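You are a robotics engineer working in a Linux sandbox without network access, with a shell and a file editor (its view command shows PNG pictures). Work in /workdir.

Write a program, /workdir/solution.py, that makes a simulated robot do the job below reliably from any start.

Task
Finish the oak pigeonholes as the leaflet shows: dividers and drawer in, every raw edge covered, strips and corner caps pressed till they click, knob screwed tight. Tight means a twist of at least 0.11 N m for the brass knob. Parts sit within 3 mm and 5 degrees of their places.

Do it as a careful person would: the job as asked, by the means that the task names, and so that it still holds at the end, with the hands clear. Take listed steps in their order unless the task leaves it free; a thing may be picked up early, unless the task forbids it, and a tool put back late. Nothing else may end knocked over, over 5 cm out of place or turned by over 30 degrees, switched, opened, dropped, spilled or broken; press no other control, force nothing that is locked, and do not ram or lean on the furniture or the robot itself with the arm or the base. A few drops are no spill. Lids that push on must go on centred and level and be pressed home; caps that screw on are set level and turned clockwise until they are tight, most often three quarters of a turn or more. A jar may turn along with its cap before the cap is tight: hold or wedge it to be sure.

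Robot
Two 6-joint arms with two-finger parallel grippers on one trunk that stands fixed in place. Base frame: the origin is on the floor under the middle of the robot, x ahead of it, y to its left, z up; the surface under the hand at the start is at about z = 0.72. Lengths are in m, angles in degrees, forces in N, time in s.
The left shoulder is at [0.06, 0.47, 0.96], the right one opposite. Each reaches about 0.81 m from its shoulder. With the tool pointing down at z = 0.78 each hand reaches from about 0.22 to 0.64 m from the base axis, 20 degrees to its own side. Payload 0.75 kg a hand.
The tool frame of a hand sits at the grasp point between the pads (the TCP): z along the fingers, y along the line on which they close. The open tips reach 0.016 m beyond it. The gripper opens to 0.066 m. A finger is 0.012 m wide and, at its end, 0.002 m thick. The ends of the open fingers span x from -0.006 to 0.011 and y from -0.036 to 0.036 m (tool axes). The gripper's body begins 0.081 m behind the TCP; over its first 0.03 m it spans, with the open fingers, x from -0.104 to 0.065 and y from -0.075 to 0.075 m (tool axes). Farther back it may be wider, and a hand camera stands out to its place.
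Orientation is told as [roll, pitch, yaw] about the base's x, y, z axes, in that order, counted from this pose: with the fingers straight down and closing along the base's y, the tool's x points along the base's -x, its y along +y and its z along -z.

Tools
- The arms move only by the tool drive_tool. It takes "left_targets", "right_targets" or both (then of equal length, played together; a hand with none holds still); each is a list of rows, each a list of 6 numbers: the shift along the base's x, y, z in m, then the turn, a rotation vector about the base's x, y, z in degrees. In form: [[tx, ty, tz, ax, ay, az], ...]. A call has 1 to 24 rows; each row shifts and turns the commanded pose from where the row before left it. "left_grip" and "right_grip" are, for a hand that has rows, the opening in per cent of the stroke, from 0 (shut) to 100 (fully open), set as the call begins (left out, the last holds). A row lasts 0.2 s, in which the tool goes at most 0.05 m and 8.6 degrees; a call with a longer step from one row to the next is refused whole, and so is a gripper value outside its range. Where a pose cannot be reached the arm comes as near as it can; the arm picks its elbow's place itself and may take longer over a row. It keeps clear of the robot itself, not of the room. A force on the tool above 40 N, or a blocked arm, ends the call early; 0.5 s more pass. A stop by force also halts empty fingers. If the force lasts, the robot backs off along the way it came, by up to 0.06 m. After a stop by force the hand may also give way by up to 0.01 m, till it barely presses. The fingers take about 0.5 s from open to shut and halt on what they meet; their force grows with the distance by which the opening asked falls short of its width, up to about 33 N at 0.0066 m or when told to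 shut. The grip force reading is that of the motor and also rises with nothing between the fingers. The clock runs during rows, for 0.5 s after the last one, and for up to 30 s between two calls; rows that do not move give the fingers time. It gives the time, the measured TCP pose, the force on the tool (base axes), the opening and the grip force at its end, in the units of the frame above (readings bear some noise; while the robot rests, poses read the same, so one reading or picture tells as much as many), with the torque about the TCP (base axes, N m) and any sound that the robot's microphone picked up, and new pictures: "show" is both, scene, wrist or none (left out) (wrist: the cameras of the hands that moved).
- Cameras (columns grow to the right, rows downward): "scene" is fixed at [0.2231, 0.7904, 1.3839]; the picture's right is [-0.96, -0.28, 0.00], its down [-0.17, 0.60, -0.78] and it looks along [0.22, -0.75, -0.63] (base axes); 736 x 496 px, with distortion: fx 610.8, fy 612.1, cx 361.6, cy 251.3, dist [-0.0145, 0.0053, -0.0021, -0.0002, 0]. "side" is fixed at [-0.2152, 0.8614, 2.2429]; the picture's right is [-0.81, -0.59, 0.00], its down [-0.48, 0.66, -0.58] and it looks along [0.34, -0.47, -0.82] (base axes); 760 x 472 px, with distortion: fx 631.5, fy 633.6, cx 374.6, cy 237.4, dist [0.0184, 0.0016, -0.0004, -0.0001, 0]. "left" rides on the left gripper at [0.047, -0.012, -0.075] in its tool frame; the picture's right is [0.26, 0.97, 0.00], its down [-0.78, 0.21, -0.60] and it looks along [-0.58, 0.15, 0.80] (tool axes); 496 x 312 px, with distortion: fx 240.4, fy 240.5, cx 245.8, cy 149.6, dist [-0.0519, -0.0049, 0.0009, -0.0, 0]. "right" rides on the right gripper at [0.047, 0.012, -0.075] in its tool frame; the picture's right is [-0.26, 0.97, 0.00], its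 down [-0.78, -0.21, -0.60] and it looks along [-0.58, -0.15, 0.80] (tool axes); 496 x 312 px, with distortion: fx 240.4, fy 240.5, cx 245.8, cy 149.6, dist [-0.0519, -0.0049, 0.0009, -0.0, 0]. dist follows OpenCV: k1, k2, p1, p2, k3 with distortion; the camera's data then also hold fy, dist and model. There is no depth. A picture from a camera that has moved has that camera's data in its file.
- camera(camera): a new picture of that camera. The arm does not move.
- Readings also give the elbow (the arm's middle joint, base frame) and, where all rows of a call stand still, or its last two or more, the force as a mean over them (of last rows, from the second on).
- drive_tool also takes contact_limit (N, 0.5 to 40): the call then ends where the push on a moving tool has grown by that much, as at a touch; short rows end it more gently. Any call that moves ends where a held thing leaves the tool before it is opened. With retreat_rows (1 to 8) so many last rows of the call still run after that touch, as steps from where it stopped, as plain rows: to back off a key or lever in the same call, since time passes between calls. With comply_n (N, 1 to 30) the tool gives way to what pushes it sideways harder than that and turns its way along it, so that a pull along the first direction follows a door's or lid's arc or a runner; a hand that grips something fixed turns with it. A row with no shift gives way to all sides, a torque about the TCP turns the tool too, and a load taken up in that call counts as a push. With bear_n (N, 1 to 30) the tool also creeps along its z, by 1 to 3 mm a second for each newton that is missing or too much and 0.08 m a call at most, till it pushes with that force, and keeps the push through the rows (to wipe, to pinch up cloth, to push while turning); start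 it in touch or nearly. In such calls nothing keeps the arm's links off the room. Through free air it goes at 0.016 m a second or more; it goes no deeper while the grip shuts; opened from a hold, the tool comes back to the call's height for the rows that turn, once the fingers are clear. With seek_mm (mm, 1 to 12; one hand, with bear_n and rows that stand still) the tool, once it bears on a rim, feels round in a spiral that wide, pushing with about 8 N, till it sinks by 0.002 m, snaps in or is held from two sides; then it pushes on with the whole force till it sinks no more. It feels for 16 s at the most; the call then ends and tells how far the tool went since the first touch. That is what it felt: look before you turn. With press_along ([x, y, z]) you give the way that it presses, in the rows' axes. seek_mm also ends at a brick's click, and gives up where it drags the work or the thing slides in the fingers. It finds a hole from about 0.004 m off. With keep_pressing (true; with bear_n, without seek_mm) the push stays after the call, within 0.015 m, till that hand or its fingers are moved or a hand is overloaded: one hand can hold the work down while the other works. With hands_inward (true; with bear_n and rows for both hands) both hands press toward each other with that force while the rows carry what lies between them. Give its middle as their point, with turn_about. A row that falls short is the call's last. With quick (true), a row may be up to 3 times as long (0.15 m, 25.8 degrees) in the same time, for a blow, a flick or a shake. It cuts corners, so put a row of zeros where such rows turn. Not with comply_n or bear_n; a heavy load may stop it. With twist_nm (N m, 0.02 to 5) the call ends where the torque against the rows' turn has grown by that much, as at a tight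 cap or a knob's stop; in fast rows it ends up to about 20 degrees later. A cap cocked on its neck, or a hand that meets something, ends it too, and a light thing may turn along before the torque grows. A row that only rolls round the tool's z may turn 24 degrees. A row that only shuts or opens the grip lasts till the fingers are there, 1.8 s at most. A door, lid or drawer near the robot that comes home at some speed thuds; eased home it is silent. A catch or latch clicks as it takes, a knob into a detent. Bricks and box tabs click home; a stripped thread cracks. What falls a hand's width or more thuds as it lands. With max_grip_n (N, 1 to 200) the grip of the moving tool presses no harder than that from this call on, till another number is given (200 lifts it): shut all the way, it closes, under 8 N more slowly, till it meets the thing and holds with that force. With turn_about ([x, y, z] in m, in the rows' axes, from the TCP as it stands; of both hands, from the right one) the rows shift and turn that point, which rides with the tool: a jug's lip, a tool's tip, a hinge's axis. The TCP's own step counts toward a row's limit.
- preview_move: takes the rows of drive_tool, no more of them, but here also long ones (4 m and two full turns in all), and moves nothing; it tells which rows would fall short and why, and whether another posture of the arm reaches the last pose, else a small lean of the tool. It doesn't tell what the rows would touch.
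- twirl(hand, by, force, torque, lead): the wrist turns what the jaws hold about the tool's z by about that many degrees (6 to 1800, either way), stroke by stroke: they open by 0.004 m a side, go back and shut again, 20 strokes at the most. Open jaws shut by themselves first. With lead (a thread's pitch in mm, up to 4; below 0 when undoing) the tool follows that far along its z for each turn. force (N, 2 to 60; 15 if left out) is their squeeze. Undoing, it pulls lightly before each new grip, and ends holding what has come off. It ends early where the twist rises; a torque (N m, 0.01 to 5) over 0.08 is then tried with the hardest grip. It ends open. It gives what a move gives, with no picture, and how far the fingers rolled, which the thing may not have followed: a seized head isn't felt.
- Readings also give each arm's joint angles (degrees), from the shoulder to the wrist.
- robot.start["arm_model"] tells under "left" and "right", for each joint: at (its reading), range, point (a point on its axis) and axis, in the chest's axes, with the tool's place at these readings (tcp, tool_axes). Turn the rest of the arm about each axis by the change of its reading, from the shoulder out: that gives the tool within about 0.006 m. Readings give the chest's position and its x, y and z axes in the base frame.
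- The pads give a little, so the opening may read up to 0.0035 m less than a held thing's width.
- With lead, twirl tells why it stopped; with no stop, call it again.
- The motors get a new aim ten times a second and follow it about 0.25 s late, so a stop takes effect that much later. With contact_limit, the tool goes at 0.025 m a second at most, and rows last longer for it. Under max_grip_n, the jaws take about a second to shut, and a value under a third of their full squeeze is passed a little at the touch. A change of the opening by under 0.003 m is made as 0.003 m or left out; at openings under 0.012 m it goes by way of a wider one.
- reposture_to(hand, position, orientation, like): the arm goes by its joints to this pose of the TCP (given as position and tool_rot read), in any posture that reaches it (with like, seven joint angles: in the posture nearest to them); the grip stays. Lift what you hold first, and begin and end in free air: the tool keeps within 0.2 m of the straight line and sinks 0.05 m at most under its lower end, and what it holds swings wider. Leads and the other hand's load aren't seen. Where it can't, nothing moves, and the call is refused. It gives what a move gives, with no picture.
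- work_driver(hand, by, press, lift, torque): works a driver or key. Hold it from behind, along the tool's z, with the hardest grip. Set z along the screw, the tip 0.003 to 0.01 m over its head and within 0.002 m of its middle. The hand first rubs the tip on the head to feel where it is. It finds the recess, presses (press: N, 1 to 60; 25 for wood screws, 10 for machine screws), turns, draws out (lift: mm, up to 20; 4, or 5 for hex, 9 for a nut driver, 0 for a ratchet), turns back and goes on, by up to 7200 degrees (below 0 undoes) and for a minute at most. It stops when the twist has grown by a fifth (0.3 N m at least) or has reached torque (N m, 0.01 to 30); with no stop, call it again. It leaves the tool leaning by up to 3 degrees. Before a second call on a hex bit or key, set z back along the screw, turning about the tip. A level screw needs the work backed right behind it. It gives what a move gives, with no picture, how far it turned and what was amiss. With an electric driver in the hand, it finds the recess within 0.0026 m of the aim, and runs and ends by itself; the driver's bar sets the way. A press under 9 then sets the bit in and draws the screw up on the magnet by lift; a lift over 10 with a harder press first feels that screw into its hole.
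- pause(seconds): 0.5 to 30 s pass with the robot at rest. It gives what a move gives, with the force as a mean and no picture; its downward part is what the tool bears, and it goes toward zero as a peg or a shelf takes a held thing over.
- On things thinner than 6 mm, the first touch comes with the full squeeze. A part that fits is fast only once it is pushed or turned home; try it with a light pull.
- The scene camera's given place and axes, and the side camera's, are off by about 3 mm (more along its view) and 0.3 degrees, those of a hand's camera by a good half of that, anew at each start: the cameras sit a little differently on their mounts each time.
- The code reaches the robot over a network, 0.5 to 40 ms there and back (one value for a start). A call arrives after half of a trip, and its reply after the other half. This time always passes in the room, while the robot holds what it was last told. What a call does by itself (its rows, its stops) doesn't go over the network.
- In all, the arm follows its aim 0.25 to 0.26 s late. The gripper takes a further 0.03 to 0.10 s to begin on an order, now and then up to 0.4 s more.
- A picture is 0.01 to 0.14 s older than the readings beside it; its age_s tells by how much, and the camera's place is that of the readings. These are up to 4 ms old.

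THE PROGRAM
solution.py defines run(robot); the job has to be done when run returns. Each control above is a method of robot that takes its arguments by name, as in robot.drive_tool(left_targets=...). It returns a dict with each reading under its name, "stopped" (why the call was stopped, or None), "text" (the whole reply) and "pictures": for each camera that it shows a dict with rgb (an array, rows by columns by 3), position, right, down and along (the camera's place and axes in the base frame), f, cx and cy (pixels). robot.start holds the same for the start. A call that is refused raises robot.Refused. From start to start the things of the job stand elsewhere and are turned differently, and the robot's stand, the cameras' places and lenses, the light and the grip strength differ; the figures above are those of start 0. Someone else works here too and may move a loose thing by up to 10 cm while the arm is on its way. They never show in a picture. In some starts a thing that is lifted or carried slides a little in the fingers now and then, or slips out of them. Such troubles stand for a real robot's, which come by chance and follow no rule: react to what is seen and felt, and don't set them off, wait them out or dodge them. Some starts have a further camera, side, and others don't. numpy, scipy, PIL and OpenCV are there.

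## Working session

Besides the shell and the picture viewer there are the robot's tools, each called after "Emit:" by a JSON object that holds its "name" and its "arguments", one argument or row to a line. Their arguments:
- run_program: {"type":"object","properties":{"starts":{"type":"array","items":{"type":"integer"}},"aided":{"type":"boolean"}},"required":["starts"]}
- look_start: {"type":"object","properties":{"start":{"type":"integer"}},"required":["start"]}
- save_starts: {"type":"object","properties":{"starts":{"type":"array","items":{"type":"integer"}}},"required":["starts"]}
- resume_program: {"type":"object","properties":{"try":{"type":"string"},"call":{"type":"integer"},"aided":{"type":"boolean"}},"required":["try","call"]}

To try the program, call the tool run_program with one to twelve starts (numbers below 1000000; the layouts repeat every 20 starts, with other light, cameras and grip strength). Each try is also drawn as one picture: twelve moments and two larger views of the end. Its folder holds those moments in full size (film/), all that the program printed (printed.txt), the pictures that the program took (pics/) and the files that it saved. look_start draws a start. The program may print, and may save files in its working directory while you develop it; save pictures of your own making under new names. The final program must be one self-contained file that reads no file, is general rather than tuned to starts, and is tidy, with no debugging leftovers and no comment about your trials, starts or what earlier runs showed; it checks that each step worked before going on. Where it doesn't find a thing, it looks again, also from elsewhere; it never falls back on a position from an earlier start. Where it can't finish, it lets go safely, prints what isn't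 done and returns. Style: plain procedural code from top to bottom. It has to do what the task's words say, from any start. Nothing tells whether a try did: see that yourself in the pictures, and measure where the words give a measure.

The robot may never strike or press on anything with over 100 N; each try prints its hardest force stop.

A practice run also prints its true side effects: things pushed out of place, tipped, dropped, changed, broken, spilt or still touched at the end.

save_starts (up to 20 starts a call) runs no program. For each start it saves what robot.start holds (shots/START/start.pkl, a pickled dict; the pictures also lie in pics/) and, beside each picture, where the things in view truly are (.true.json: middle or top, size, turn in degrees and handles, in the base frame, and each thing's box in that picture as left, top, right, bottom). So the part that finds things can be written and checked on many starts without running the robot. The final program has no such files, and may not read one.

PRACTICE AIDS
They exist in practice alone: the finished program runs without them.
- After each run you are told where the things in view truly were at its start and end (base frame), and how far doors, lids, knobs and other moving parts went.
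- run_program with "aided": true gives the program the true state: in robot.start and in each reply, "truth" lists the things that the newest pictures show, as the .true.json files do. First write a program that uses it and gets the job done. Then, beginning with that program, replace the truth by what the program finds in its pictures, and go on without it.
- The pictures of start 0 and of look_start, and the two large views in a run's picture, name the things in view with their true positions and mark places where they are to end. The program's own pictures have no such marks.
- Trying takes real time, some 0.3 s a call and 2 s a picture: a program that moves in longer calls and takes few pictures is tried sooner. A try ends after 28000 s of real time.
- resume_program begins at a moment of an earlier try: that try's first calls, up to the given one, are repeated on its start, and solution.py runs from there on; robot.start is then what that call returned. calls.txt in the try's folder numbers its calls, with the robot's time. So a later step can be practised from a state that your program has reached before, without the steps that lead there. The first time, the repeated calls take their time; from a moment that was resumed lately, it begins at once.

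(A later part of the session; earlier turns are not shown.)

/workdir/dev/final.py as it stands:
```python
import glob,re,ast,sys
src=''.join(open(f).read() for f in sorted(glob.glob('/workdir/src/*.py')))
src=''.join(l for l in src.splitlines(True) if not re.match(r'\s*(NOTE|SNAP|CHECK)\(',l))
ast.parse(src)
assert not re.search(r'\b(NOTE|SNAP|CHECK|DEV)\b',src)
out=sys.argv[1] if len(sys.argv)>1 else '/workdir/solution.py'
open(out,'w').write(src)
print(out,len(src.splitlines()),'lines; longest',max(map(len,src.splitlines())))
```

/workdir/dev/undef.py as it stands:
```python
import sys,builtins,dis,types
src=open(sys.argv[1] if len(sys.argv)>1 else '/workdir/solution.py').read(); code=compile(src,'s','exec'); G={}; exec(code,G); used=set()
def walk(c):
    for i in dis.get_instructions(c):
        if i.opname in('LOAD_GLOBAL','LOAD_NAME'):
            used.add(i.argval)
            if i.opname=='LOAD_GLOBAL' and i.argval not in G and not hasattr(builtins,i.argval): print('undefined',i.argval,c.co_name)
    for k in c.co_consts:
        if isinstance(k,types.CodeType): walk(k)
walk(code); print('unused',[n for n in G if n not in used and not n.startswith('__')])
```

Emit:
{"name": "run_program", "arguments": {
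  "starts": [102,103,105,106,107,109,28,29,69,88,100,108]
}}

```text
start 102: the program ran to its end; ended at 562 s after 335 calls; force stops 0; side effects: none; picture: runs/047_start102/film.png
truly, at the start (base frame, m): upright divider middle [0.503, 0.375, 0.768], turned -90.0 degrees; upright divider middle [0.503, 0.325, 0.768], turned -90.0 degrees; short divider middle [0.558, 0.275, 0.768], turned 0.0 degrees; short divider middle [0.448, 0.275, 0.768], turned 0.0 degrees; short divider middle [0.558, 0.225, 0.768], turned 0.0 degrees; little drawer middle [0.443, 0.21, 0.784], turned 0.0 degrees; corner cap middle [0.338, 0.375, 0.739], turned -90.0 degrees; corner cap middle [0.338, 0.333, 0.739], turned -90.0 degrees; corner cap middle [0.338, 0.291, 0.739], turned -90.0 degrees; corner cap middle [0.338, 0.249, 0.739], turned -90.0 degrees; long edge strip middle [0.448, -0.22, 0.747], turned 0.0 degrees; medium edge strip middle [0.398, -0.298, 0.747], turned -90.0 degrees; medium edge strip middle [0.398, -0.376, 0.747], turned -90.0 degrees; long edge strip middle [0.448, -0.259, 0.747], turned 0.0 degrees; medium edge strip middle [0.398, -0.337, 0.747], turned -90.0 degrees; medium edge strip middle [0.398, -0.415, 0.747], turned -90.0 degrees
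truly, at the end (base frame, m): upright divider middle [0.452, 0.034, 0.786], turned -90.0 degrees; upright divider middle [0.453, -0.062, 0.786], turned 90.0 degrees; short divider middle [0.42, -0.014, 0.786], turned -90.0 degrees; short divider middle [0.484, 0.081, 0.786], turned -90.0 degrees; short divider middle [0.485, -0.11, 0.786], turned -90.0 degrees; little drawer middle [0.386, -0.013, 0.79], turned -90.0 degrees; corner cap middle [0.338, 0.375, 0.739], turned -90.0 degrees; corner cap middle [0.338, 0.333, 0.739], turned -90.0 degrees; corner cap middle [0.338, 0.291, 0.739], turned -90.0 degrees; corner cap middle [0.338, 0.249, 0.739], turned -90.0 degrees; long edge strip middle [0.448, -0.22, 0.747], turned 0.0 degrees; medium edge strip middle [0.398, -0.298, 0.747], turned -90.0 degrees; medium edge strip middle [0.398, -0.376, 0.747], turned -90.0 degrees; long edge strip middle [0.448, -0.259, 0.747], turned 0.0 degrees; medium edge strip middle [0.398, -0.337, 0.747], turned -90.0 degrees; medium edge strip middle [0.398, -0.415, 0.747], turned -90.0 degrees
['left upright', 'right upright', 'middle divider', 'right divider', 'left divider', 'drawer']

start 103: the program ran to its end; ended at 481 s after 282 calls; force stops 0; side effects: none; picture: runs/047_start103/film.png
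truly, at the start (base frame, m): upright divider middle [0.503, 0.375, 0.768], turned -90.0 degrees; upright divider middle [0.503, 0.325, 0.768], turned -90.0 degrees; short divider middle [0.558, 0.275, 0.768], turned 0.0 degrees; short divider middle [0.448, 0.275, 0.768], turned 0.0 degrees; short divider middle [0.558, 0.225, 0.768], turned 0.0 degrees; little drawer middle [0.443, 0.21, 0.784], turned 0.0 degrees; corner cap middle [0.338, 0.375, 0.739], turned -90.0 degrees; corner cap middle [0.338, 0.333, 0.739], turned -90.0 degrees; corner cap middle [0.338, 0.291, 0.739], turned -90.0 degrees; corner cap middle [0.338, 0.249, 0.739], turned -90.0 degrees; long edge strip middle [0.448, -0.22, 0.747], turned 0.0 degrees; medium edge strip middle [0.398, -0.298, 0.747], turned -90.0 degrees; medium edge strip middle [0.398, -0.376, 0.747], turned -90.0 degrees; long edge strip middle [0.448, -0.259, 0.747], turned 0.0 degrees; medium edge strip middle [0.398, -0.337, 0.747], turned -90.0 degrees; medium edge strip middle [0.398, -0.415, 0.747], turned -90.0 degrees
truly, at the end (base frame, m): upright divider middle [0.452, 0.032, 0.786], turned -90.0 degrees; upright divider middle [0.452, -0.064, 0.786], turned 90.0 degrees; short divider middle [0.42, -0.015, 0.786], turned -90.0 degrees; short divider middle [0.484, 0.08, 0.786], turned -90.0 degrees; short divider middle [0.484, -0.111, 0.786], turned -90.0 degrees; little drawer middle [0.386, -0.015, 0.79], turned -90.0 degrees; corner cap middle [0.338, 0.375, 0.739], turned -90.0 degrees; corner cap middle [0.338, 0.333, 0.739], turned -90.0 degrees; corner cap middle [0.338, 0.291, 0.739], turned -90.0 degrees; corner cap middle [0.338, 0.249, 0.739], turned -90.0 degrees; long edge strip middle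 [0.448, -0.22, 0.747], turned 0.0 degrees; medium edge strip middle [0.398, -0.298, 0.747], turned -90.0 degrees; medium edge strip middle [0.398, -0.376, 0.747], turned -90.0 degrees; long edge strip middle [0.448, -0.259, 0.747], turned 0.0 degrees; medium edge strip middle [0.398, -0.337, 0.747], turned -90.0 degrees; medium edge strip middle [0.398, -0.415, 0.747], turned -90.0 degrees
['left upright', 'right upright', 'middle divider', 'right divider', 'left divider', 'drawer']

start 105: the program ran to its end; ended at 513 s after 307 calls; force stops 0; side effects: none; picture: runs/047_start105/film.png
truly, at the start (base frame, m): upright divider middle [0.503, 0.375, 0.768], turned -90.0 degrees; upright divider middle [0.503, 0.325, 0.768], turned -90.0 degrees; short divider middle [0.558, 0.275, 0.768], turned 0.0 degrees; short divider middle [0.448, 0.275, 0.768], turned 0.0 degrees; short divider middle [0.558, 0.225, 0.768], turned 0.0 degrees; little drawer middle [0.443, 0.21, 0.784], turned 0.0 degrees; corner cap middle [0.338, 0.375, 0.739], turned -90.0 degrees; corner cap middle [0.338, 0.333, 0.739], turned -90.0 degrees; corner cap middle [0.338, 0.291, 0.739], turned -90.0 degrees; corner cap middle [0.338, 0.249, 0.739], turned -90.0 degrees; long edge strip middle [0.448, -0.22, 0.747], turned 0.0 degrees; medium edge strip middle [0.398, -0.298, 0.747], turned -90.0 degrees; medium edge strip middle [0.398, -0.376, 0.747], turned -90.0 degrees; long edge strip middle [0.448, -0.259, 0.747], turned 0.0 degrees; medium edge strip middle [0.398, -0.337, 0.747], turned -90.0 degrees; medium edge strip middle [0.398, -0.415, 0.747], turned -90.0 degrees
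truly, at the end (base frame, m): upright divider middle [0.453, 0.033, 0.786], turned -90.0 degrees; upright divider middle [0.453, -0.062, 0.786], turned 90.0 degrees; short divider middle [0.421, -0.015, 0.786], turned -90.0 degrees; short divider middle [0.484, 0.081, 0.786], turned -90.0 degrees; short divider middle [0.485, -0.11, 0.786], turned -90.0 degrees; little drawer middle [0.388, -0.015, 0.79], turned -90.0 degrees; corner cap middle [0.338, 0.375, 0.739], turned -90.0 degrees; corner cap middle [0.338, 0.333, 0.739], turned -90.0 degrees; corner cap middle [0.338, 0.291, 0.739], turned -90.0 degrees; corner cap middle [0.338, 0.249, 0.739], turned -90.0 degrees; long edge strip middle [0.448, -0.22, 0.747], turned 0.0 degrees; medium edge strip middle [0.398, -0.298, 0.747], turned -90.0 degrees; medium edge strip middle [0.398, -0.376, 0.747], turned -90.0 degrees; long edge strip middle [0.448, -0.259, 0.747], turned 0.0 degrees; medium edge strip middle [0.398, -0.337, 0.747], turned -90.0 degrees; medium edge strip middle [0.398, -0.415, 0.747], turned -90.0 degrees
['left upright', 'right upright', 'middle divider', 'right divider', 'left divider', 'drawer']

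start 106: the program ran to its end; ended at 490 s after 291 calls; force stops 0; side effects: none; picture: runs/047_start106/film.png
truly, at the start (base frame, m): upright divider middle [0.503, 0.375, 0.768], turned -90.0 degrees; upright divider middle [0.503, 0.325, 0.768], turned -90.0 degrees; short divider middle [0.558, 0.275, 0.768], turned 0.0 degrees; short divider middle [0.448, 0.275, 0.768], turned 0.0 degrees; short divider middle [0.558, 0.225, 0.768], turned 0.0 degrees; little drawer middle [0.443, 0.21, 0.784], turned 0.0 degrees; corner cap middle [0.338, 0.375, 0.739], turned -90.0 degrees; corner cap middle [0.338, 0.333, 0.739], turned -90.0 degrees; corner cap middle [0.338, 0.291, 0.739], turned -90.0 degrees; corner cap middle [0.338, 0.249, 0.739], turned -90.0 degrees; long edge strip middle [0.448, -0.22, 0.747], turned 0.0 degrees; medium edge strip middle [0.398, -0.298, 0.747], turned -90.0 degrees; medium edge strip middle [0.398, -0.376, 0.747], turned -90.0 degrees; long edge strip middle [0.448, -0.259, 0.747], turned 0.0 degrees; medium edge strip middle [0.398, -0.337, 0.747], turned -90.0 degrees; medium edge strip middle [0.398, -0.415, 0.747], turned -90.0 degrees
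truly, at the end (base frame, m): upright divider middle [0.452, 0.033, 0.786], turned -90.0 degrees; upright divider middle [0.452, -0.063, 0.786], turned 90.0 degrees; short divider middle [0.42, -0.015, 0.786], turned -90.0 degrees; short divider middle [0.484, 0.08, 0.786], turned -90.0 degrees; short divider middle [0.484, -0.11, 0.786], turned -90.0 degrees; little drawer middle [0.386, -0.014, 0.79], turned -90.0 degrees; corner cap middle [0.338, 0.375, 0.739], turned -90.0 degrees; corner cap middle [0.338, 0.333, 0.739], turned -90.0 degrees; corner cap middle [0.338, 0.291, 0.739], turned -90.0 degrees; corner cap middle [0.338, 0.249, 0.739], turned -90.0 degrees; long edge strip middle [0.448, -0.22, 0.747], turned 0.0 degrees; medium edge strip middle [0.398, -0.298, 0.747], turned -90.0 degrees; medium edge strip middle [0.398, -0.376, 0.747], turned -90.0 degrees; long edge strip middle [0.448, -0.259, 0.747], turned 0.0 degrees; medium edge strip middle [0.398, -0.337, 0.747], turned -90.0 degrees; medium edge strip middle [0.398, -0.415, 0.747], turned -90.0 degrees
['left upright', 'right upright', 'middle divider', 'right divider', 'left divider', 'drawer']

start 107: the program ran to its end; ended at 431 s after 255 calls; force stops 0; side effects: none; picture: runs/047_start107/film.png
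truly, at the start (base frame, m): upright divider middle [0.503, 0.375, 0.768], turned -90.0 degrees; upright divider middle [0.503, 0.325, 0.768], turned -90.0 degrees; short divider middle [0.558, 0.275, 0.768], turned 0.0 degrees; short divider middle [0.448, 0.275, 0.768], turned 0.0 degrees; short divider middle [0.558, 0.225, 0.768], turned 0.0 degrees; little drawer middle [0.443, 0.21, 0.784], turned 0.0 degrees; corner cap middle [0.338, 0.375, 0.739], turned -90.0 degrees; corner cap middle [0.338, 0.333, 0.739], turned -90.0 degrees; corner cap middle [0.338, 0.291, 0.739], turned -90.0 degrees; corner cap middle [0.338, 0.249, 0.739], turned -90.0 degrees; long edge strip middle [0.448, -0.22, 0.747], turned 0.0 degrees; medium edge strip middle [0.398, -0.298, 0.747], turned -90.0 degrees; medium edge strip middle [0.398, -0.376, 0.747], turned -90.0 degrees; long edge strip middle [0.448, -0.259, 0.747], turned 0.0 degrees; medium edge strip middle [0.398, -0.337, 0.747], turned -90.0 degrees; medium edge strip middle [0.398, -0.415, 0.747], turned -90.0 degrees
truly, at the end (base frame, m): upright divider middle [0.453, 0.033, 0.786], turned -90.0 degrees; upright divider middle [0.453, -0.063, 0.786], turned 90.0 degrees; short divider middle [0.421, -0.015, 0.786], turned -90.0 degrees; short divider middle [0.485, 0.08, 0.786], turned -90.0 degrees; short divider middle [0.485, -0.11, 0.786], turned -90.0 degrees; little drawer middle [0.387, -0.015, 0.79], turned -90.0 degrees; corner cap middle [0.338, 0.375, 0.739], turned -90.0 degrees; corner cap middle [0.338, 0.333, 0.739], turned -90.0 degrees; corner cap middle [0.338, 0.291, 0.739], turned -90.0 degrees; corner cap middle [0.338, 0.249, 0.739], turned -90.0 degrees; long edge strip middle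 [0.448, -0.22, 0.747], turned 0.0 degrees; medium edge strip middle [0.398, -0.298, 0.747], turned -90.0 degrees; medium edge strip middle [0.398, -0.376, 0.747], turned -90.0 degrees; long edge strip middle [0.448, -0.259, 0.747], turned 0.0 degrees; medium edge strip middle [0.398, -0.337, 0.747], turned -90.0 degrees; medium edge strip middle [0.398, -0.415, 0.747], turned -90.0 degrees
['left upright', 'right upright', 'middle divider', 'right divider', 'left divider', 'drawer']

start 109: the program ran to its end; ended at 434 s after 260 calls; force stops 0; side effects: none; picture: runs/047_start109/film.png
truly, at the start (base frame, m): upright divider middle [0.503, 0.375, 0.768], turned -90.0 degrees; upright divider middle [0.503, 0.325, 0.768], turned -90.0 degrees; short divider middle [0.558, 0.275, 0.768], turned 0.0 degrees; short divider middle [0.448, 0.275, 0.768], turned 0.0 degrees; short divider middle [0.558, 0.225, 0.768], turned 0.0 degrees; little drawer middle [0.443, 0.21, 0.784], turned 0.0 degrees; corner cap middle [0.338, 0.375, 0.739], turned -90.0 degrees; corner cap middle [0.338, 0.333, 0.739], turned -90.0 degrees; corner cap middle [0.338, 0.291, 0.739], turned -90.0 degrees; corner cap middle [0.338, 0.249, 0.739], turned -90.0 degrees; long edge strip middle [0.448, -0.22, 0.747], turned 0.0 degrees; medium edge strip middle [0.398, -0.298, 0.747], turned -90.0 degrees; medium edge strip middle [0.398, -0.376, 0.747], turned -90.0 degrees; long edge strip middle [0.448, -0.259, 0.747], turned 0.0 degrees; medium edge strip middle [0.398, -0.337, 0.747], turned -90.0 degrees; medium edge strip middle [0.398, -0.415, 0.747], turned -90.0 degrees
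truly, at the end (base frame, m): upright divider middle [0.453, 0.033, 0.786], turned -90.0 degrees; upright divider middle [0.453, -0.063, 0.786], turned 90.0 degrees; short divider middle [0.421, -0.015, 0.786], turned -90.0 degrees; short divider middle [0.485, 0.08, 0.786], turned -90.0 degrees; short divider middle [0.485, -0.11, 0.786], turned -90.0 degrees; little drawer middle [0.388, -0.015, 0.79], turned -90.0 degrees; corner cap middle [0.338, 0.375, 0.739], turned -90.0 degrees; corner cap middle [0.338, 0.333, 0.739], turned -90.0 degrees; corner cap middle [0.338, 0.291, 0.739], turned -90.0 degrees; corner cap middle [0.338, 0.249, 0.739], turned -90.0 degrees; long edge strip middle [0.448, -0.22, 0.747], turned 0.0 degrees; medium edge strip middle [0.398, -0.298, 0.747], turned -90.0 degrees; medium edge strip middle [0.398, -0.376, 0.747], turned -90.0 degrees; long edge strip middle [0.448, -0.259, 0.747], turned 0.0 degrees; medium edge strip middle [0.398, -0.337, 0.747], turned -90.0 degrees; medium edge strip middle [0.398, -0.415, 0.747], turned -90.0 degrees
['left upright', 'right upright', 'middle divider', 'right divider', 'left divider', 'drawer']

start 28: the program ran to its end; ended at 483 s after 282 calls; force stops 0; side effects: none; picture: runs/047_start28/film.png
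truly, at the start (base frame, m): upright divider middle [0.503, 0.375, 0.768], turned -90.0 degrees; upright divider middle [0.503, 0.325, 0.768], turned -90.0 degrees; short divider middle [0.558, 0.275, 0.768], turned 0.0 degrees; short divider middle [0.448, 0.275, 0.768], turned 0.0 degrees; short divider middle [0.558, 0.225, 0.768], turned 0.0 degrees; little drawer middle [0.443, 0.21, 0.784], turned 0.0 degrees; corner cap middle [0.338, 0.375, 0.739], turned -90.0 degrees; corner cap middle [0.338, 0.333, 0.739], turned -90.0 degrees; corner cap middle [0.338, 0.291, 0.739], turned -90.0 degrees; corner cap middle [0.338, 0.249, 0.739], turned -90.0 degrees; long edge strip middle [0.448, -0.22, 0.747], turned 0.0 degrees; medium edge strip middle [0.398, -0.298, 0.747], turned -90.0 degrees; medium edge strip middle [0.398, -0.376, 0.747], turned -90.0 degrees; long edge strip middle [0.448, -0.259, 0.747], turned 0.0 degrees; medium edge strip middle [0.398, -0.337, 0.747], turned -90.0 degrees; medium edge strip middle [0.398, -0.415, 0.747], turned -90.0 degrees
truly, at the end (base frame, m): upright divider middle [0.453, 0.033, 0.786], turned -90.0 degrees; upright divider middle [0.453, -0.063, 0.786], turned 90.0 degrees; short divider middle [0.421, -0.014, 0.786], turned -90.0 degrees; short divider middle [0.485, 0.08, 0.786], turned -90.0 degrees; short divider middle [0.484, -0.11, 0.786], turned -90.0 degrees; little drawer middle [0.387, -0.015, 0.79], turned -90.0 degrees; corner cap middle [0.338, 0.375, 0.739], turned -90.0 degrees; corner cap middle [0.338, 0.333, 0.739], turned -90.0 degrees; corner cap middle [0.338, 0.291, 0.739], turned -90.0 degrees; corner cap middle [0.338, 0.249, 0.739], turned -90.0 degrees; long edge strip middle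 [0.448, -0.22, 0.747], turned 0.0 degrees; medium edge strip middle [0.398, -0.298, 0.747], turned -90.0 degrees; medium edge strip middle [0.398, -0.376, 0.747], turned -90.0 degrees; long edge strip middle [0.448, -0.259, 0.747], turned 0.0 degrees; medium edge strip middle [0.398, -0.337, 0.747], turned -90.0 degrees; medium edge strip middle [0.398, -0.415, 0.747], turned -90.0 degrees
Looking for the left upright afresh, as test.
Looking for the drawer afresh, as test slip.
['left upright', 'right upright', 'middle divider', 'right divider', 'left divider', 'drawer']

start 29: the program ran to its end; ended at 513 s after 301 calls; force stops 0; side effects: none; picture: runs/047_start29/film.png
truly, at the start (base frame, m): upright divider middle [0.503, 0.375, 0.768], turned -90.0 degrees; upright divider middle [0.503, 0.325, 0.768], turned -90.0 degrees; short divider middle [0.558, 0.275, 0.768], turned 0.0 degrees; short divider middle [0.448, 0.275, 0.768], turned 0.0 degrees; short divider middle [0.558, 0.225, 0.768], turned 0.0 degrees; little drawer middle [0.443, 0.21, 0.784], turned 0.0 degrees; corner cap middle [0.338, 0.375, 0.739], turned -90.0 degrees; corner cap middle [0.338, 0.333, 0.739], turned -90.0 degrees; corner cap middle [0.338, 0.291, 0.739], turned -90.0 degrees; corner cap middle [0.338, 0.249, 0.739], turned -90.0 degrees; long edge strip middle [0.448, -0.22, 0.747], turned 0.0 degrees; medium edge strip middle [0.398, -0.298, 0.747], turned -90.0 degrees; medium edge strip middle [0.398, -0.376, 0.747], turned -90.0 degrees; long edge strip middle [0.448, -0.259, 0.747], turned 0.0 degrees; medium edge strip middle [0.398, -0.337, 0.747], turned -90.0 degrees; medium edge strip middle [0.398, -0.415, 0.747], turned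 -90.0 degrees
truly, at the end (base frame, m): upright divider middle [0.452, 0.033, 0.786], turned -90.0 degrees; upright divider middle [0.453, -0.063, 0.786], turned 90.0 degrees; short divider middle [0.421, -0.015, 0.786], turned -90.0 degrees; short divider middle [0.484, 0.08, 0.786], turned -90.0 degrees; short divider middle [0.484, -0.11, 0.786], turned -90.0 degrees; little drawer middle [0.387, -0.013, 0.79], turned -90.0 degrees; corner cap middle [0.338, 0.375, 0.739], turned -90.0 degrees; corner cap middle [0.338, 0.333, 0.739], turned -90.0 degrees; corner cap middle [0.338, 0.291, 0.739], turned -90.0 degrees; corner cap middle [0.338, 0.249, 0.739], turned -90.0 degrees; long edge strip middle [0.448, -0.22, 0.747], turned 0.0 degrees; medium edge strip middle [0.398, -0.298, 0.747], turned -90.0 degrees; medium edge strip middle [0.398, -0.376, 0.747], turned -90.0 degrees; long edge strip middle [0.448, -0.259, 0.747], turned 0.0 degrees; medium edge strip middle [0.398, -0.337, 0.747], turned -90.0 degrees; medium edge strip middle [0.398, -0.415, 0.747], turned -90.0 degrees
Looking for the right upright afresh, as test slip.
Looking for the left divider afresh, as test.
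['left upright', 'right upright', 'middle divider', 'right divider', 'left divider', 'drawer']

start 69: the program ran to its end; ended at 535 s after 307 calls; force stops 0; side effects: none; picture: runs/047_start69/film.png
truly, at the start (base frame, m): upright divider middle [0.503, 0.375, 0.768], turned -90.0 degrees; upright divider middle [0.503, 0.325, 0.768], turned -90.0 degrees; short divider middle [0.558, 0.275, 0.768], turned 0.0 degrees; short divider middle [0.448, 0.275, 0.768], turned 0.0 degrees; short divider middle [0.558, 0.225, 0.768], turned 0.0 degrees; little drawer middle [0.443, 0.21, 0.784], turned 0.0 degrees; corner cap middle [0.338, 0.375, 0.739], turned -90.0 degrees; corner cap middle [0.338, 0.333, 0.739], turned -90.0 degrees; corner cap middle [0.338, 0.291, 0.739], turned -90.0 degrees; corner cap middle [0.338, 0.249, 0.739], turned -90.0 degrees; long edge strip middle [0.448, -0.22, 0.747], turned 0.0 degrees; medium edge strip middle [0.398, -0.298, 0.747], turned -90.0 degrees; medium edge strip middle [0.398, -0.376, 0.747], turned -90.0 degrees; long edge strip middle [0.448, -0.259, 0.747], turned 0.0 degrees; medium edge strip middle [0.398, -0.337, 0.747], turned -90.0 degrees; medium edge strip middle [0.398, -0.415, 0.747], turned -90.0 degrees
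truly, at the end (base frame, m): upright divider middle [0.454, 0.032, 0.786], turned -90.0 degrees; upright divider middle [0.454, -0.064, 0.786], turned 90.0 degrees; short divider middle [0.422, -0.017, 0.786], turned -90.0 degrees; short divider middle [0.486, 0.08, 0.786], turned -90.0 degrees; short divider middle [0.486, -0.111, 0.786], turned -90.0 degrees; little drawer middle [0.388, -0.017, 0.79], turned -90.0 degrees; corner cap middle [0.338, 0.375, 0.739], turned -90.0 degrees; corner cap middle [0.338, 0.333, 0.739], turned -90.0 degrees; corner cap middle [0.338, 0.291, 0.739], turned -90.0 degrees; corner cap middle [0.338, 0.249, 0.739], turned -90.0 degrees; long edge strip middle [0.448, -0.22, 0.747], turned 0.0 degrees; medium edge strip middle [0.398, -0.298, 0.747], turned -90.0 degrees; medium edge strip middle [0.398, -0.376, 0.747], turned -90.0 degrees; long edge strip middle [0.448, -0.259, 0.747], turned 0.0 degrees; medium edge strip middle [0.398, -0.337, 0.747], turned -90.0 degrees; medium edge strip middle [0.398, -0.415, 0.747], turned -90.0 degrees
Looking for the middle divider afresh, as test slip.
Looking for the drawer afresh, as test.
['left upright', 'right upright', 'middle divider', 'right divider', 'left divider', 'drawer']

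start 88: the program ran to its end; ended at 462 s after 275 calls; force stops 0; side effects: none; picture: runs/047_start88/film.png
truly, at the start (base frame, m): upright divider middle [0.503, 0.375, 0.768], turned -90.0 degrees; upright divider middle [0.503, 0.325, 0.768], turned -90.0 degrees; short divider middle [0.558, 0.275, 0.768], turned 0.0 degrees; short divider middle [0.448, 0.275, 0.768], turned 0.0 degrees; short divider middle [0.558, 0.225, 0.768], turned 0.0 degrees; little drawer middle [0.443, 0.21, 0.784], turned 0.0 degrees; corner cap middle [0.338, 0.375, 0.739], turned -90.0 degrees; corner cap middle [0.338, 0.333, 0.739], turned -90.0 degrees; corner cap middle [0.338, 0.291, 0.739], turned -90.0 degrees; corner cap middle [0.338, 0.249, 0.739], turned -90.0 degrees; long edge strip middle [0.448, -0.22, 0.747], turned 0.0 degrees; medium edge strip middle [0.398, -0.298, 0.747], turned -90.0 degrees; medium edge strip middle [0.398, -0.376, 0.747], turned -90.0 degrees; long edge strip middle [0.448, -0.259, 0.747], turned 0.0 degrees; medium edge strip middle [0.398, -0.337, 0.747], turned -90.0 degrees; medium edge strip middle [0.398, -0.415, 0.747], turned -90.0 degrees
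truly, at the end (base frame, m): upright divider middle [0.453, 0.032, 0.786], turned -90.0 degrees; upright divider middle [0.452, -0.063, 0.786], turned 90.0 degrees; short divider middle [0.421, -0.015, 0.786], turned -91.0 degrees; short divider middle [0.485, 0.079, 0.786], turned -90.0 degrees; short divider middle [0.485, -0.11, 0.786], turned -90.0 degrees; little drawer middle [0.388, -0.015, 0.79], turned -91.0 degrees; corner cap middle [0.338, 0.375, 0.739], turned -90.0 degrees; corner cap middle [0.338, 0.333, 0.739], turned -90.0 degrees; corner cap middle [0.338, 0.291, 0.739], turned -90.0 degrees; corner cap middle [0.338, 0.249, 0.739], turned -90.0 degrees; long edge strip middle [0.448, -0.22, 0.747], turned 0.0 degrees; medium edge strip middle [0.398, -0.298, 0.747], turned -90.0 degrees; medium edge strip middle [0.398, -0.376, 0.747], turned -90.0 degrees; long edge strip middle [0.448, -0.259, 0.747], turned 0.0 degrees; medium edge strip middle [0.398, -0.337, 0.747], turned -90.0 degrees; medium edge strip middle [0.398, -0.415, 0.747], turned -90.0 degrees
Looking for the right divider afresh, as test.
['left upright', 'right upright', 'middle divider', 'right divider', 'left divider', 'drawer']

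start 100: the program ran to its end; ended at 481 s after 285 calls; force stops 0; side effects: none; picture: runs/047_start100/film.png
truly, at the start (base frame, m): upright divider middle [0.503, 0.375, 0.768], turned -90.0 degrees; upright divider middle [0.503, 0.325, 0.768], turned -90.0 degrees; short divider middle [0.558, 0.275, 0.768], turned 0.0 degrees; short divider middle [0.448, 0.275, 0.768], turned 0.0 degrees; short divider middle [0.558, 0.225, 0.768], turned 0.0 degrees; little drawer middle [0.443, 0.21, 0.784], turned 0.0 degrees; corner cap middle [0.338, 0.375, 0.739], turned -90.0 degrees; corner cap middle [0.338, 0.333, 0.739], turned -90.0 degrees; corner cap middle [0.338, 0.291, 0.739], turned -90.0 degrees; corner cap middle [0.338, 0.249, 0.739], turned -90.0 degrees; long edge strip middle [0.448, -0.22, 0.747], turned 0.0 degrees; medium edge strip middle [0.398, -0.298, 0.747], turned -90.0 degrees; medium edge strip middle [0.398, -0.376, 0.747], turned -90.0 degrees; long edge strip middle [0.448, -0.259, 0.747], turned 0.0 degrees; medium edge strip middle [0.398, -0.337, 0.747], turned -90.0 degrees; medium edge strip middle [0.398, -0.415, 0.747], turned -90.0 degrees
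truly, at the end (base frame, m): upright divider middle [0.452, 0.033, 0.786], turned -90.0 degrees; upright divider middle [0.452, -0.062, 0.786], turned 90.0 degrees; short divider middle [0.42, -0.015, 0.786], turned -90.0 degrees; short divider middle [0.485, 0.08, 0.786], turned -90.0 degrees; short divider middle [0.484, -0.11, 0.786], turned -90.0 degrees; little drawer middle [0.386, -0.014, 0.79], turned -90.0 degrees; corner cap middle [0.338, 0.375, 0.739], turned -90.0 degrees; corner cap middle [0.338, 0.333, 0.739], turned -90.0 degrees; corner cap middle [0.338, 0.291, 0.739], turned -90.0 degrees; corner cap middle [0.338, 0.249, 0.739], turned -90.0 degrees; long edge strip middle [0.448, -0.22, 0.747], turned 0.0 degrees; medium edge strip middle [0.398, -0.298, 0.747], turned -90.0 degrees; medium edge strip middle [0.398, -0.376, 0.747], turned -90.0 degrees; long edge strip middle [0.448, -0.259, 0.747], turned 0.0 degrees; medium edge strip middle [0.398, -0.337, 0.747], turned -90.0 degrees; medium edge strip middle [0.398, -0.415, 0.747], turned -90.0 degrees
Looking for the right upright afresh, as test.
['left upright', 'right upright', 'middle divider', 'right divider', 'left divider', 'drawer']

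start 108: the program ran to its end; ended at 477 s after 276 calls; force stops 0; side effects: none; picture: runs/047_start108/film.png
truly, at the start (base frame, m): upright divider middle [0.503, 0.375, 0.768], turned -90.0 degrees; upright divider middle [0.503, 0.325, 0.768], turned -90.0 degrees; short divider middle [0.558, 0.275, 0.768], turned 0.0 degrees; short divider middle [0.448, 0.275, 0.768], turned 0.0 degrees; short divider middle [0.558, 0.225, 0.768], turned 0.0 degrees; little drawer middle [0.443, 0.21, 0.784], turned 0.0 degrees; corner cap middle [0.338, 0.375, 0.739], turned -90.0 degrees; corner cap middle [0.338, 0.333, 0.739], turned -90.0 degrees; corner cap middle [0.338, 0.291, 0.739], turned -90.0 degrees; corner cap middle [0.338, 0.249, 0.739], turned -90.0 degrees; long edge strip middle [0.448, -0.22, 0.747], turned 0.0 degrees; medium edge strip middle [0.398, -0.298, 0.747], turned -90.0 degrees; medium edge strip middle [0.398, -0.376, 0.747], turned -90.0 degrees; long edge strip middle [0.448, -0.259, 0.747], turned 0.0 degrees; medium edge strip middle [0.398, -0.337, 0.747], turned -90.0 degrees; medium edge strip middle [0.398, -0.415, 0.747], turned -90.0 degrees
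truly, at the end (base frame, m): upright divider middle [0.453, 0.033, 0.786], turned -90.0 degrees; upright divider middle [0.453, -0.063, 0.786], turned 90.0 degrees; short divider middle [0.421, -0.014, 0.786], turned -90.0 degrees; short divider middle [0.485, 0.08, 0.786], turned -90.0 degrees; short divider middle [0.485, -0.11, 0.786], turned -90.0 degrees; little drawer middle [0.388, -0.014, 0.79], turned -90.0 degrees; corner cap middle [0.338, 0.375, 0.739], turned -90.0 degrees; corner cap middle [0.338, 0.333, 0.739], turned -90.0 degrees; corner cap middle [0.338, 0.291, 0.739], turned -90.0 degrees; corner cap middle [0.338, 0.249, 0.739], turned -90.0 degrees; long edge strip middle [0.448, -0.22, 0.747], turned 0.0 degrees; medium edge strip middle [0.398, -0.298, 0.747], turned -90.0 degrees; medium edge strip middle [0.398, -0.376, 0.747], turned -90.0 degrees; long edge strip middle [0.448, -0.259, 0.747], turned 0.0 degrees; medium edge strip middle [0.398, -0.337, 0.747], turned -90.0 degrees; medium edge strip middle [0.398, -0.415, 0.747], turned -90.0 degrees
Looking for the left upright afresh, as test slip.
Looking for the drawer afresh, as test.
['left upright', 'right upright', 'middle divider', 'right divider', 'left divider', 'drawer']
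```

```bash
cd /workdir; python3 dev/final.py; python3 dev/undef.py; cat src/b_paint.py src/c_vision.py | grep -v "^\s*NOTE("
```

```text
/workdir/solution.py 2235 lines; longest 120
unused ['run']

# ---------------------------------------------------------------- paints and shapes

(NOTHING, ROBOT, TABLE, BOARD, BOARD_SIDE, BRACKET, REST, OAK, RAW, RAW_SIDE, SLOT, HOLE, WHITE, LABEL,
 STRIP, STRIP_SIDE, BRASS, BRASS_SIDE, FRONT, GREY, INSIDE) = range(21)
COLOURS = np.array([(133, 114, 90), (30, 28, 26), (124, 89, 59), (131, 98, 66), (101, 70, 43), (117, 83, 54),
                    (46, 30, 16), (68, 44, 26), (181, 139, 93), (112, 80, 50), (90, 62, 36), (38, 22, 10),
                    (184, 160, 137), (209, 171, 102), (105, 67, 42), (54, 32, 15), (139, 92, 24), (103, 60, 10),
                    (92, 62, 40), (135, 112, 93), (74, 62, 50)], float)
COLOUR_AXES = np.array([(0.33, 0.34, 0.33), (2.0, -2.0, 0.0), (0.5, 0.5, -1.0)])
BRASSES, VENEERS = (BRASS, BRASS_SIDE), (STRIP, STRIP_SIDE)
MIN_CONTRAST, MIN_HUE_CONTRAST = 0.3, 0.2
EDGE_WORTH = 0.5


def block(a, b, paints, cuts=(), radius=0.0):
    """A box between two corners, with the paints of its x, y and z faces and the boxes cut out of it."""
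    cuts = [(np.minimum(p, q), np.maximum(p, q), np.array(inner)) for p, q, inner in cuts]
    return np.minimum(a, b), np.maximum(a, b), np.array(paints), cuts, radius


def drum(top, radius, height, paints, rounded=0.0):
    """An upright cylinder under the middle of its top, with the paints of its wall and its top."""
    return np.array(top, float), radius, height, paints, rounded


def box_lines(corners, radius):
    for axis in range(3):
        u, v = (axis + 1) % 3, (axis + 2) % 3
        length = corners[1, axis] - corners[0, axis]
        if not 2 * radius + 1 < length < 2000:
            continue
        count = int(length / 1.5) + 1
        for i, j in ((0, 0), (0, 1), (1, 0), (1, 1)):
            points = np.zeros((count, 3))
            points[:, u], points[:, v] = corners[i, u], corners[j, v]
            points[:, axis] = corners[0, axis] + radius + (np.arange(count) + 0.5) / count * (length - 2 * radius)
            faces = [np.eye(3)[u] * (2 * i - 1), np.eye(3)[v] * (2 * j - 1)]
            yield (points, np.tile(np.eye(3)[axis] * length / count, (count, 1)), np.tile(faces, (count, 1, 1)),
                   np.full(count, radius))


def drum_lines(top, radius, height, _, rounded):
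    angle = np.arange(48) * np.pi / 24
    out, up = np.c_[np.cos(angle), np.sin(angle), 0 * angle], np.tile([0.0, 0.0, 1.0], (48, 1))
    for drop, way in {0: 1, height: -1}.items():
        yield (top + radius * out - drop * up, np.cross(up, out) * radius * np.pi / 24, np.stack([out, way * up], 1),
               np.full(48, rounded))
    for drop in np.arange(rounded + 0.75, height - rounded, 1.5):
        yield top + radius * out - drop * up, up, np.stack([out, out], 1), np.zeros(48)


def make_shape(blocks, drums=(), solids=None):
    """A rigid shape of blocks and drums, with points along all its edges and the boxes that a hand must avoid."""
    if solids is None:
        solids = [one[:2] for one in blocks] + [(top - (r, r, h), top + (r, r, 0)) for top, r, h, _, _ in drums if h]
    boxes = {}
    for lo, hi, _, cuts, radius in blocks:
        boxes[tuple(lo), tuple(hi)] = radius
        boxes.update({(tuple(p), tuple(q)): 0.0 for p, q, _ in cuts})
    lines = [line for corners, radius in boxes.items() for line in box_lines(np.array(corners, float), radius)]
    lines += [line for one in drums for line in drum_lines(*one)]
    points, steps, faces, radii = (np.concatenate(column) for column in zip(*lines))
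    return {"blocks": blocks, "drums": drums, "points": points, "steps": steps, "faces": faces, "radii": radii,
            "lottery": np.arange(len(points)) * 0.618034 % 1, "solids": [np.sort(box, 0) for box in solids]}


# ---------------------------------------------------------------- pictures

def read_picture(picture):
    """What the matching needs of a picture: lens, stated pose, colours, the robot's own pixels."""
    rgb = np.asarray(picture["rgb"], np.float32)
    soft = cv2.GaussianBlur(rgb, (0, 0), 1.3)
    red, blue = soft[..., 0], soft[..., 2]
    robot = ((red < 75) & (red - blue < 0.30 * red + 2.5)).astype(np.uint8)
    robot = cv2.morphologyEx(robot, cv2.MORPH_OPEN, np.ones((5, 5), np.uint8))
    stated = np.eye(4)
    stated[:3, :3] = Rotation.from_matrix(np.array([picture[k] for k in ("right", "down", "along")]).T).as_matrix()
    stated[:3, 3] = np.array(picture["position"]) * 1000
    return {"rgb": rgb, "stated": stated, "size": np.array(rgb.shape[1::-1]),
            "robot": cv2.dilate(robot, np.ones((3, 3), np.uint8)).astype(np.float32),
            "f": np.array([picture["f"], picture.get("fy", picture["f"])]),
            "centre": np.array([picture["cx"], picture["cy"]]),
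            "dist": np.array(picture.get("dist", np.zeros(5)), float)}


def distort(view, xy):
    k1, k2, p1, p2, k3 = view["dist"]
    x, y = xy[..., 0], xy[..., 1]
    r2 = np.minimum(x * x + y * y, 3.0)
    gain = 1 + r2 * (k1 + r2 * (k2 + r2 * k3))
    return np.stack([x * gain + 2 * p1 * x * y + p2 * (r2 + 2 * x * x),
                     y * gain + 2 * p2 * x * y + p1 * (r2 + 2 * y * y)], -1)


def project(view, points):
    """Pixels of points that are given in the camera's frame."""
    return distort(view, points[..., :2] / np.maximum(points[..., 2:], 1.0)) * view["f"] + view["centre"]


def rays_of(view, pixels):
    wanted = (pixels - view["centre"]) / view["f"]
    xy = wanted.copy()
    for _ in range(7):
        xy += wanted - distort(view, xy)
    return np.concatenate([xy, np.ones_like(xy[..., :1])], -1)


def sample(image, pixels):
    flat = np.asarray(pixels, np.float32).reshape(len(pixels), -1, 2)
    out = [cv2.remap(image, part[..., 0], part[..., 1], cv2.INTER_LINEAR, borderMode=cv2.BORDER_REPLICATE)
           for part in np.array_split(flat, len(flat) // 30000 + 1)]
    return np.concatenate(out).reshape(pixels.shape[:-1] + image.shape[2:])


def in_frame(view, pixels, margin):
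    return np.all((pixels > margin) & (pixels < view["size"] - 1 - margin), -1)


# ---------------------------------------------------------------- drawing the kit

def slabs(origin, inverse, lo, hi):
    a, b = (lo - origin) * inverse, (hi - origin) * inverse
    return np.minimum(a, b), np.maximum(a, b)


def cast(bodies, camera, rays):
    """Depth and paint that each ray of the camera meets first, and the index of that body."""
    depth = np.full(len(rays), 1e9)
    paint = np.full(len(rays), NOTHING)
    owner = np.full(len(rays), -1)
    for index, (shape, T) in enumerate(bodies.values()):
        local = inv(T) @ camera
        origin, way = local[:3, 3], rays @ local[:3, :3].T
        inverse = 1 / np.where(np.abs(way) < 1e-9, 1e-9, way)
        for lo, hi, paints, cuts, _ in shape["blocks"]:
            near, far = slabs(origin, inverse, lo, hi)
            enter, leave = near.max(1), far.min(1)
            hit = np.flatnonzero((enter < leave) & (enter > 0) & (enter < depth))
            if not len(hit):
                continue
            enter, leave, met = enter[hit], leave[hit], paints[near[hit].argmax(1)]
            for cut_lo, cut_hi, cut_paints in cuts:
                near, far = slabs(origin, inverse[hit], cut_lo, cut_hi)
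                inside = (near.max(1) < enter + 1e-4) & (far.min(1) > enter)
                enter = np.where(inside, far.min(1), enter)
                met = np.where(inside, cut_paints[far.argmin(1)], met)
            good = (enter < leave - 1e-4) & (enter < depth[hit])
            depth[hit[good]], paint[hit[good]], owner[hit[good]] = enter[good], met[good], index
        for top, radius, height, paints, _ in shape["drums"]:
            off, square = origin - top, np.sum(way[:, :2] ** 2, 1) + 1e-12
            middle = -way[:, :2] @ off[:2] / square
            half = np.sqrt(np.maximum(middle ** 2 - (off[:2] @ off[:2] - radius ** 2) / square, 0))
            near, far = slabs(off[2], inverse[:, 2], -height - 1e-3, 0.0)
            enter = np.maximum(middle - half, near)
            good = (enter < np.minimum(middle + half, far)) & (enter > 0) & (enter < depth + 0.3)
            depth[good], owner[good] = enter[good], index
            paint[good] = np.where(middle - half > near, *paints)[good]
    return depth, paint, owner


def outline(view, bodies, camera, wanted, spacing):
    """Points along the visible edges of the wanted bodies, with the change of colour across each."""
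    found = []
    for name in wanted:
        index, (shape, T) = list(bodies).index(name), bodies[name]
        to_camera = inv(camera) @ T
        points = apply(to_camera, shape["points"])
        pixels = project(view, points)
        along = project(view, points + shape["steps"] @ to_camera[:3, :3].T) - pixels
        length = np.hypot(*along.T) + 1e-9
        chosen = shape["lottery"] < length / spacing
        ids = np.flatnonzero(chosen & (points[:, 2] > 15) & in_frame(view, pixels, 2))
        along = along[ids] / length[ids, None]
        found.append((np.full(len(ids), index), ids, points[ids], pixels[ids], along[:, ::-1] * [1, -1],
                      apply(to_camera, shape["points"][ids] - rounding(shape, ids, inv(to_camera)[:3, 3]))))
    body, ids, sharp, pixels, normal, points = (np.concatenate(column) for column in zip(*found))
    probes = pixels + np.array([-0.35, 0.35, -1.6, 1.6])[:, None, None] * normal
    depth, paint, owner = (a.reshape(4, -1) for a in cast(bodies, camera, rays_of(view, probes.reshape(-1, 2))))
    slack = 1.0 + 0.012 * sharp[:, 2]
    own = (owner[:2] == body) & (np.abs(depth[:2] - sharp[:, 2]) < slack)
    seen = own.any(0) & (depth[:2].min(0) > sharp[:, 2] - 2 * slack) & (paint[0] != paint[1])
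    seen &= (paint[2] == paint[0]) & (paint[3] == paint[1]) & (paint[:2] != ROBOT).all(0)
    edges = {"body": body, "id": ids, "point": points, "normal": normal, "before": paint[0], "after": paint[1],
             "pixel": project(view, points)}
    return {key: value[seen] for key, value in edges.items()}


def rounding(shape, ids, eye):
    """How far the visible line of a rounded edge lies inside the sharp corner."""
    a, b = shape["faces"][ids, 0], shape["faces"][ids, 1]
    to_eye = eye - shape["points"][ids]
    ea, eb = np.sum(to_eye * a, 1, keepdims=True), np.sum(to_eye * b, 1, keepdims=True)
    way = np.where(ea * eb < 0, np.abs(eb) * a + np.abs(ea) * b, a + b)
    way /= np.linalg.norm(way, axis=1, keepdims=True) + 1e-9
    return shape["radii"][ids, None] * (a + b - way)


# ---------------------------------------------------------------- matching edges

def expected_change(edges):
    """The change of brightness and hue across each edge; none can be told between two glossy faces."""
    paints = np.array([edges["before"], edges["after"]])
    change = np.diff(np.log(COLOURS[paints] + 12), axis=0)[0] @ COLOUR_AXES.T
    change[np.isin(paints, BRASSES).all(0) | np.isin(paints, VENEERS).all(0)] = 0
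    return change


def likeness(change, expected):
    """How well the changes of colour seen along each line agree with the one expected there (0 to 1)."""
    size = np.linalg.norm(expected, axis=1)[:, None] + 1e-9
    along = np.maximum(np.einsum("nsk,nk->ns", change, expected) / size, 0)
    agreement = along / (np.linalg.norm(change, axis=2) + 1e-6)
    return np.tanh(along / (0.45 * size + 0.1)) * agreement ** 2 * (size > MIN_HUE_CONTRAST)


def edge_profiles(view, edges, reach):
    """How well each step across each edge fits the colours that should meet there (0 to 1)."""
    steps = np.arange(-reach - 1.5, reach + 1.6, 0.5)
    normal = edges["normal"][:, None]
    line = edges["pixel"][:, None] + steps[:, None] * normal
    tangent = normal[..., ::-1] * [1, -1]
    colour = sum(sample(view["rgb"], line + k * tangent) for k in (-1.5, -0.5, 0.5, 1.5)) / 4
    colour = ndimage.gaussian_filter1d(colour, 1.0, axis=1)
    before, after = colour[:, :-6], colour[:, 6:]
    change, expected = (np.log(after + 12) - np.log(before + 12)) @ COLOUR_AXES.T, expected_change(edges)
    # Shadows and gloss can reverse the change of brightness, but leave that of hue.
    fit = np.maximum(likeness(change, expected), 0.9 * likeness(change * (0.15, 1, 1), expected * (0, 1, 1)))
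    slope = np.linalg.norm(colour[:, 4:-2] - colour[:, 2:-4], axis=2)
    blind = (sample(view["robot"], line) > 0) | ~in_frame(view, line, 1)
    blind = ndimage.maximum_filter1d(blind, 7, axis=1)[:, 3:-3]
    return steps[3:-3], np.where(blind, 0, fit), slope, blind


def edge_candidates(view, edges, reach, count):
    """The best few places across each edge: offsets in pixels, their fit, and whether the edge is hidden."""
    steps, fit, slope, blind = edge_profiles(view, edges, reach)
    left, mid, right = slope[:, :-2], slope[:, 1:-1], slope[:, 2:]
    score = np.where((mid > left) & (mid >= right), fit[:, 1:-1], 0)
    offset = steps[1:-1] + 0.25 * np.clip((left - right) / np.minimum(left + right - 2 * mid, -1e-6), -1, 1)
    best = np.argsort(-score, 1)[:, :count]
    return np.take_along_axis(offset, best, 1), np.take_along_axis(score, best, 1), blind[:, len(steps) // 2]


def edge_jacobian(view, edges, frame):
    """Pixels that each edge moves across itself per step of a frame (given in the camera's) that carries it."""
    points = edges["point"]
    pull = np.stack([np.sum((project(view, points + 0.01 * axis) - edges["pixel"]) * edges["normal"], 1) / 0.01
                     for axis in np.eye(3)], 1) @ frame[:3, :3]
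    return np.c_[pull, np.radians(np.cross(apply(inv(frame), points), pull))]


def solve_edges(jacobian, offsets, scores, mean, prior, search):
    """The step that lays most edges on candidates, and the information gained."""
    values, vectors = np.linalg.eigh(prior)
    root = vectors * np.sqrt(np.maximum(values, 0))
    J, offsets = jacobian @ root, offsets - (jacobian @ mean)[:, None]
    sway = np.sqrt(np.mean(np.sum(J * J, 1)))
    starts = np.linalg.lstsq(root, -mean, rcond=1e-6)[0][None]
    widths = [1.2, 0.8, 0.6, 0.6]
    if search:
        starts = np.r_[starts, np.random.default_rng(0).normal(size=(search, len(mean)))]
        widths = list(np.geomspace(max(0.3 * sway, 1.5), 0.8, 9)) + [0.6]
    for width in widths:
        miss = offsets - (starts @ J.T)[..., None]
        near = scores * np.exp(-0.5 * (miss / width) ** 2)
        merit = EDGE_WORTH * near.max(2).sum(1) - 0.5 * np.sum(starts ** 2, 1)
        keep = np.argsort(-merit)[:max(12, len(starts) // 4)]
        share = near[keep] / (near[keep].sum(2, keepdims=True) + 0.25) * scores * EDGE_WORTH / width ** 2
        weight = share.sum(2)
        H = (J.T * weight[:, None]) @ J + np.eye(len(mean))
        starts = np.linalg.solve(H, ((share * offsets).sum(2) @ J)[..., None])[..., 0]
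    return mean + root @ starts[0], (jacobian.T * weight[0]) @ jacobian


def match(view, bodies, camera, wanted, frame, prior, carried):
    """Corrects a frame (given in the kit's) so that the wanted bodies' edges fit the picture.

    The frame carries the camera or the wanted bodies.  Gives the step in that
    frame, the information on it, and how many edge points fit and are in view.
    """
    total = np.eye(4)
    rounds = [(True, 8.0), (True, 6.0), (False, 4.0), (False, 4.0)]
    for number, (search, spacing) in enumerate(rounds):
        motion = frame @ total @ inv(frame)
        eye = motion @ camera if carried == "camera" else camera
        placed = {name: (shape, motion @ T if carried == "bodies" and name in wanted else T)
                  for name, (shape, T) in bodies.items()}
        edges = outline(view, placed, eye, wanted, spacing)
        distinct = np.linalg.norm(expected_change(edges), axis=1) > MIN_CONTRAST
        edges = {key: value[distinct] for key, value in edges.items()}
        if len(edges["id"]) < 6:
            return np.zeros(6), np.zeros((6, 6)), 0, 0
        jacobian = edge_jacobian(view, edges, inv(eye) @ frame @ total) * (-1 if carried == "camera" else 1)
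        sway = np.sqrt(np.mean(np.sum(jacobian @ prior * jacobian, 1)))
        reach = np.ceil(np.clip(3 * sway, 4, [60, 10, 4, 4][number]))
        offsets, scores, hidden = edge_candidates(view, edges, reach, int(2 + reach // 12))
        tries = int(np.clip(8 * sway ** 1.5, 20, 600) if number == 0 else 20) if search else 0
        step, info = solve_edges(jacobian, offsets, scores, -to_step(total), prior, tries)
        total = total @ from_step(step)
    fits = ((np.abs(offsets - (jacobian @ step)[:, None]) < 1.0) & (scores > 0.3)).any(1)
    return to_step(total), info, int(fits.sum()), int(np.sum(~hidden | fits))
```

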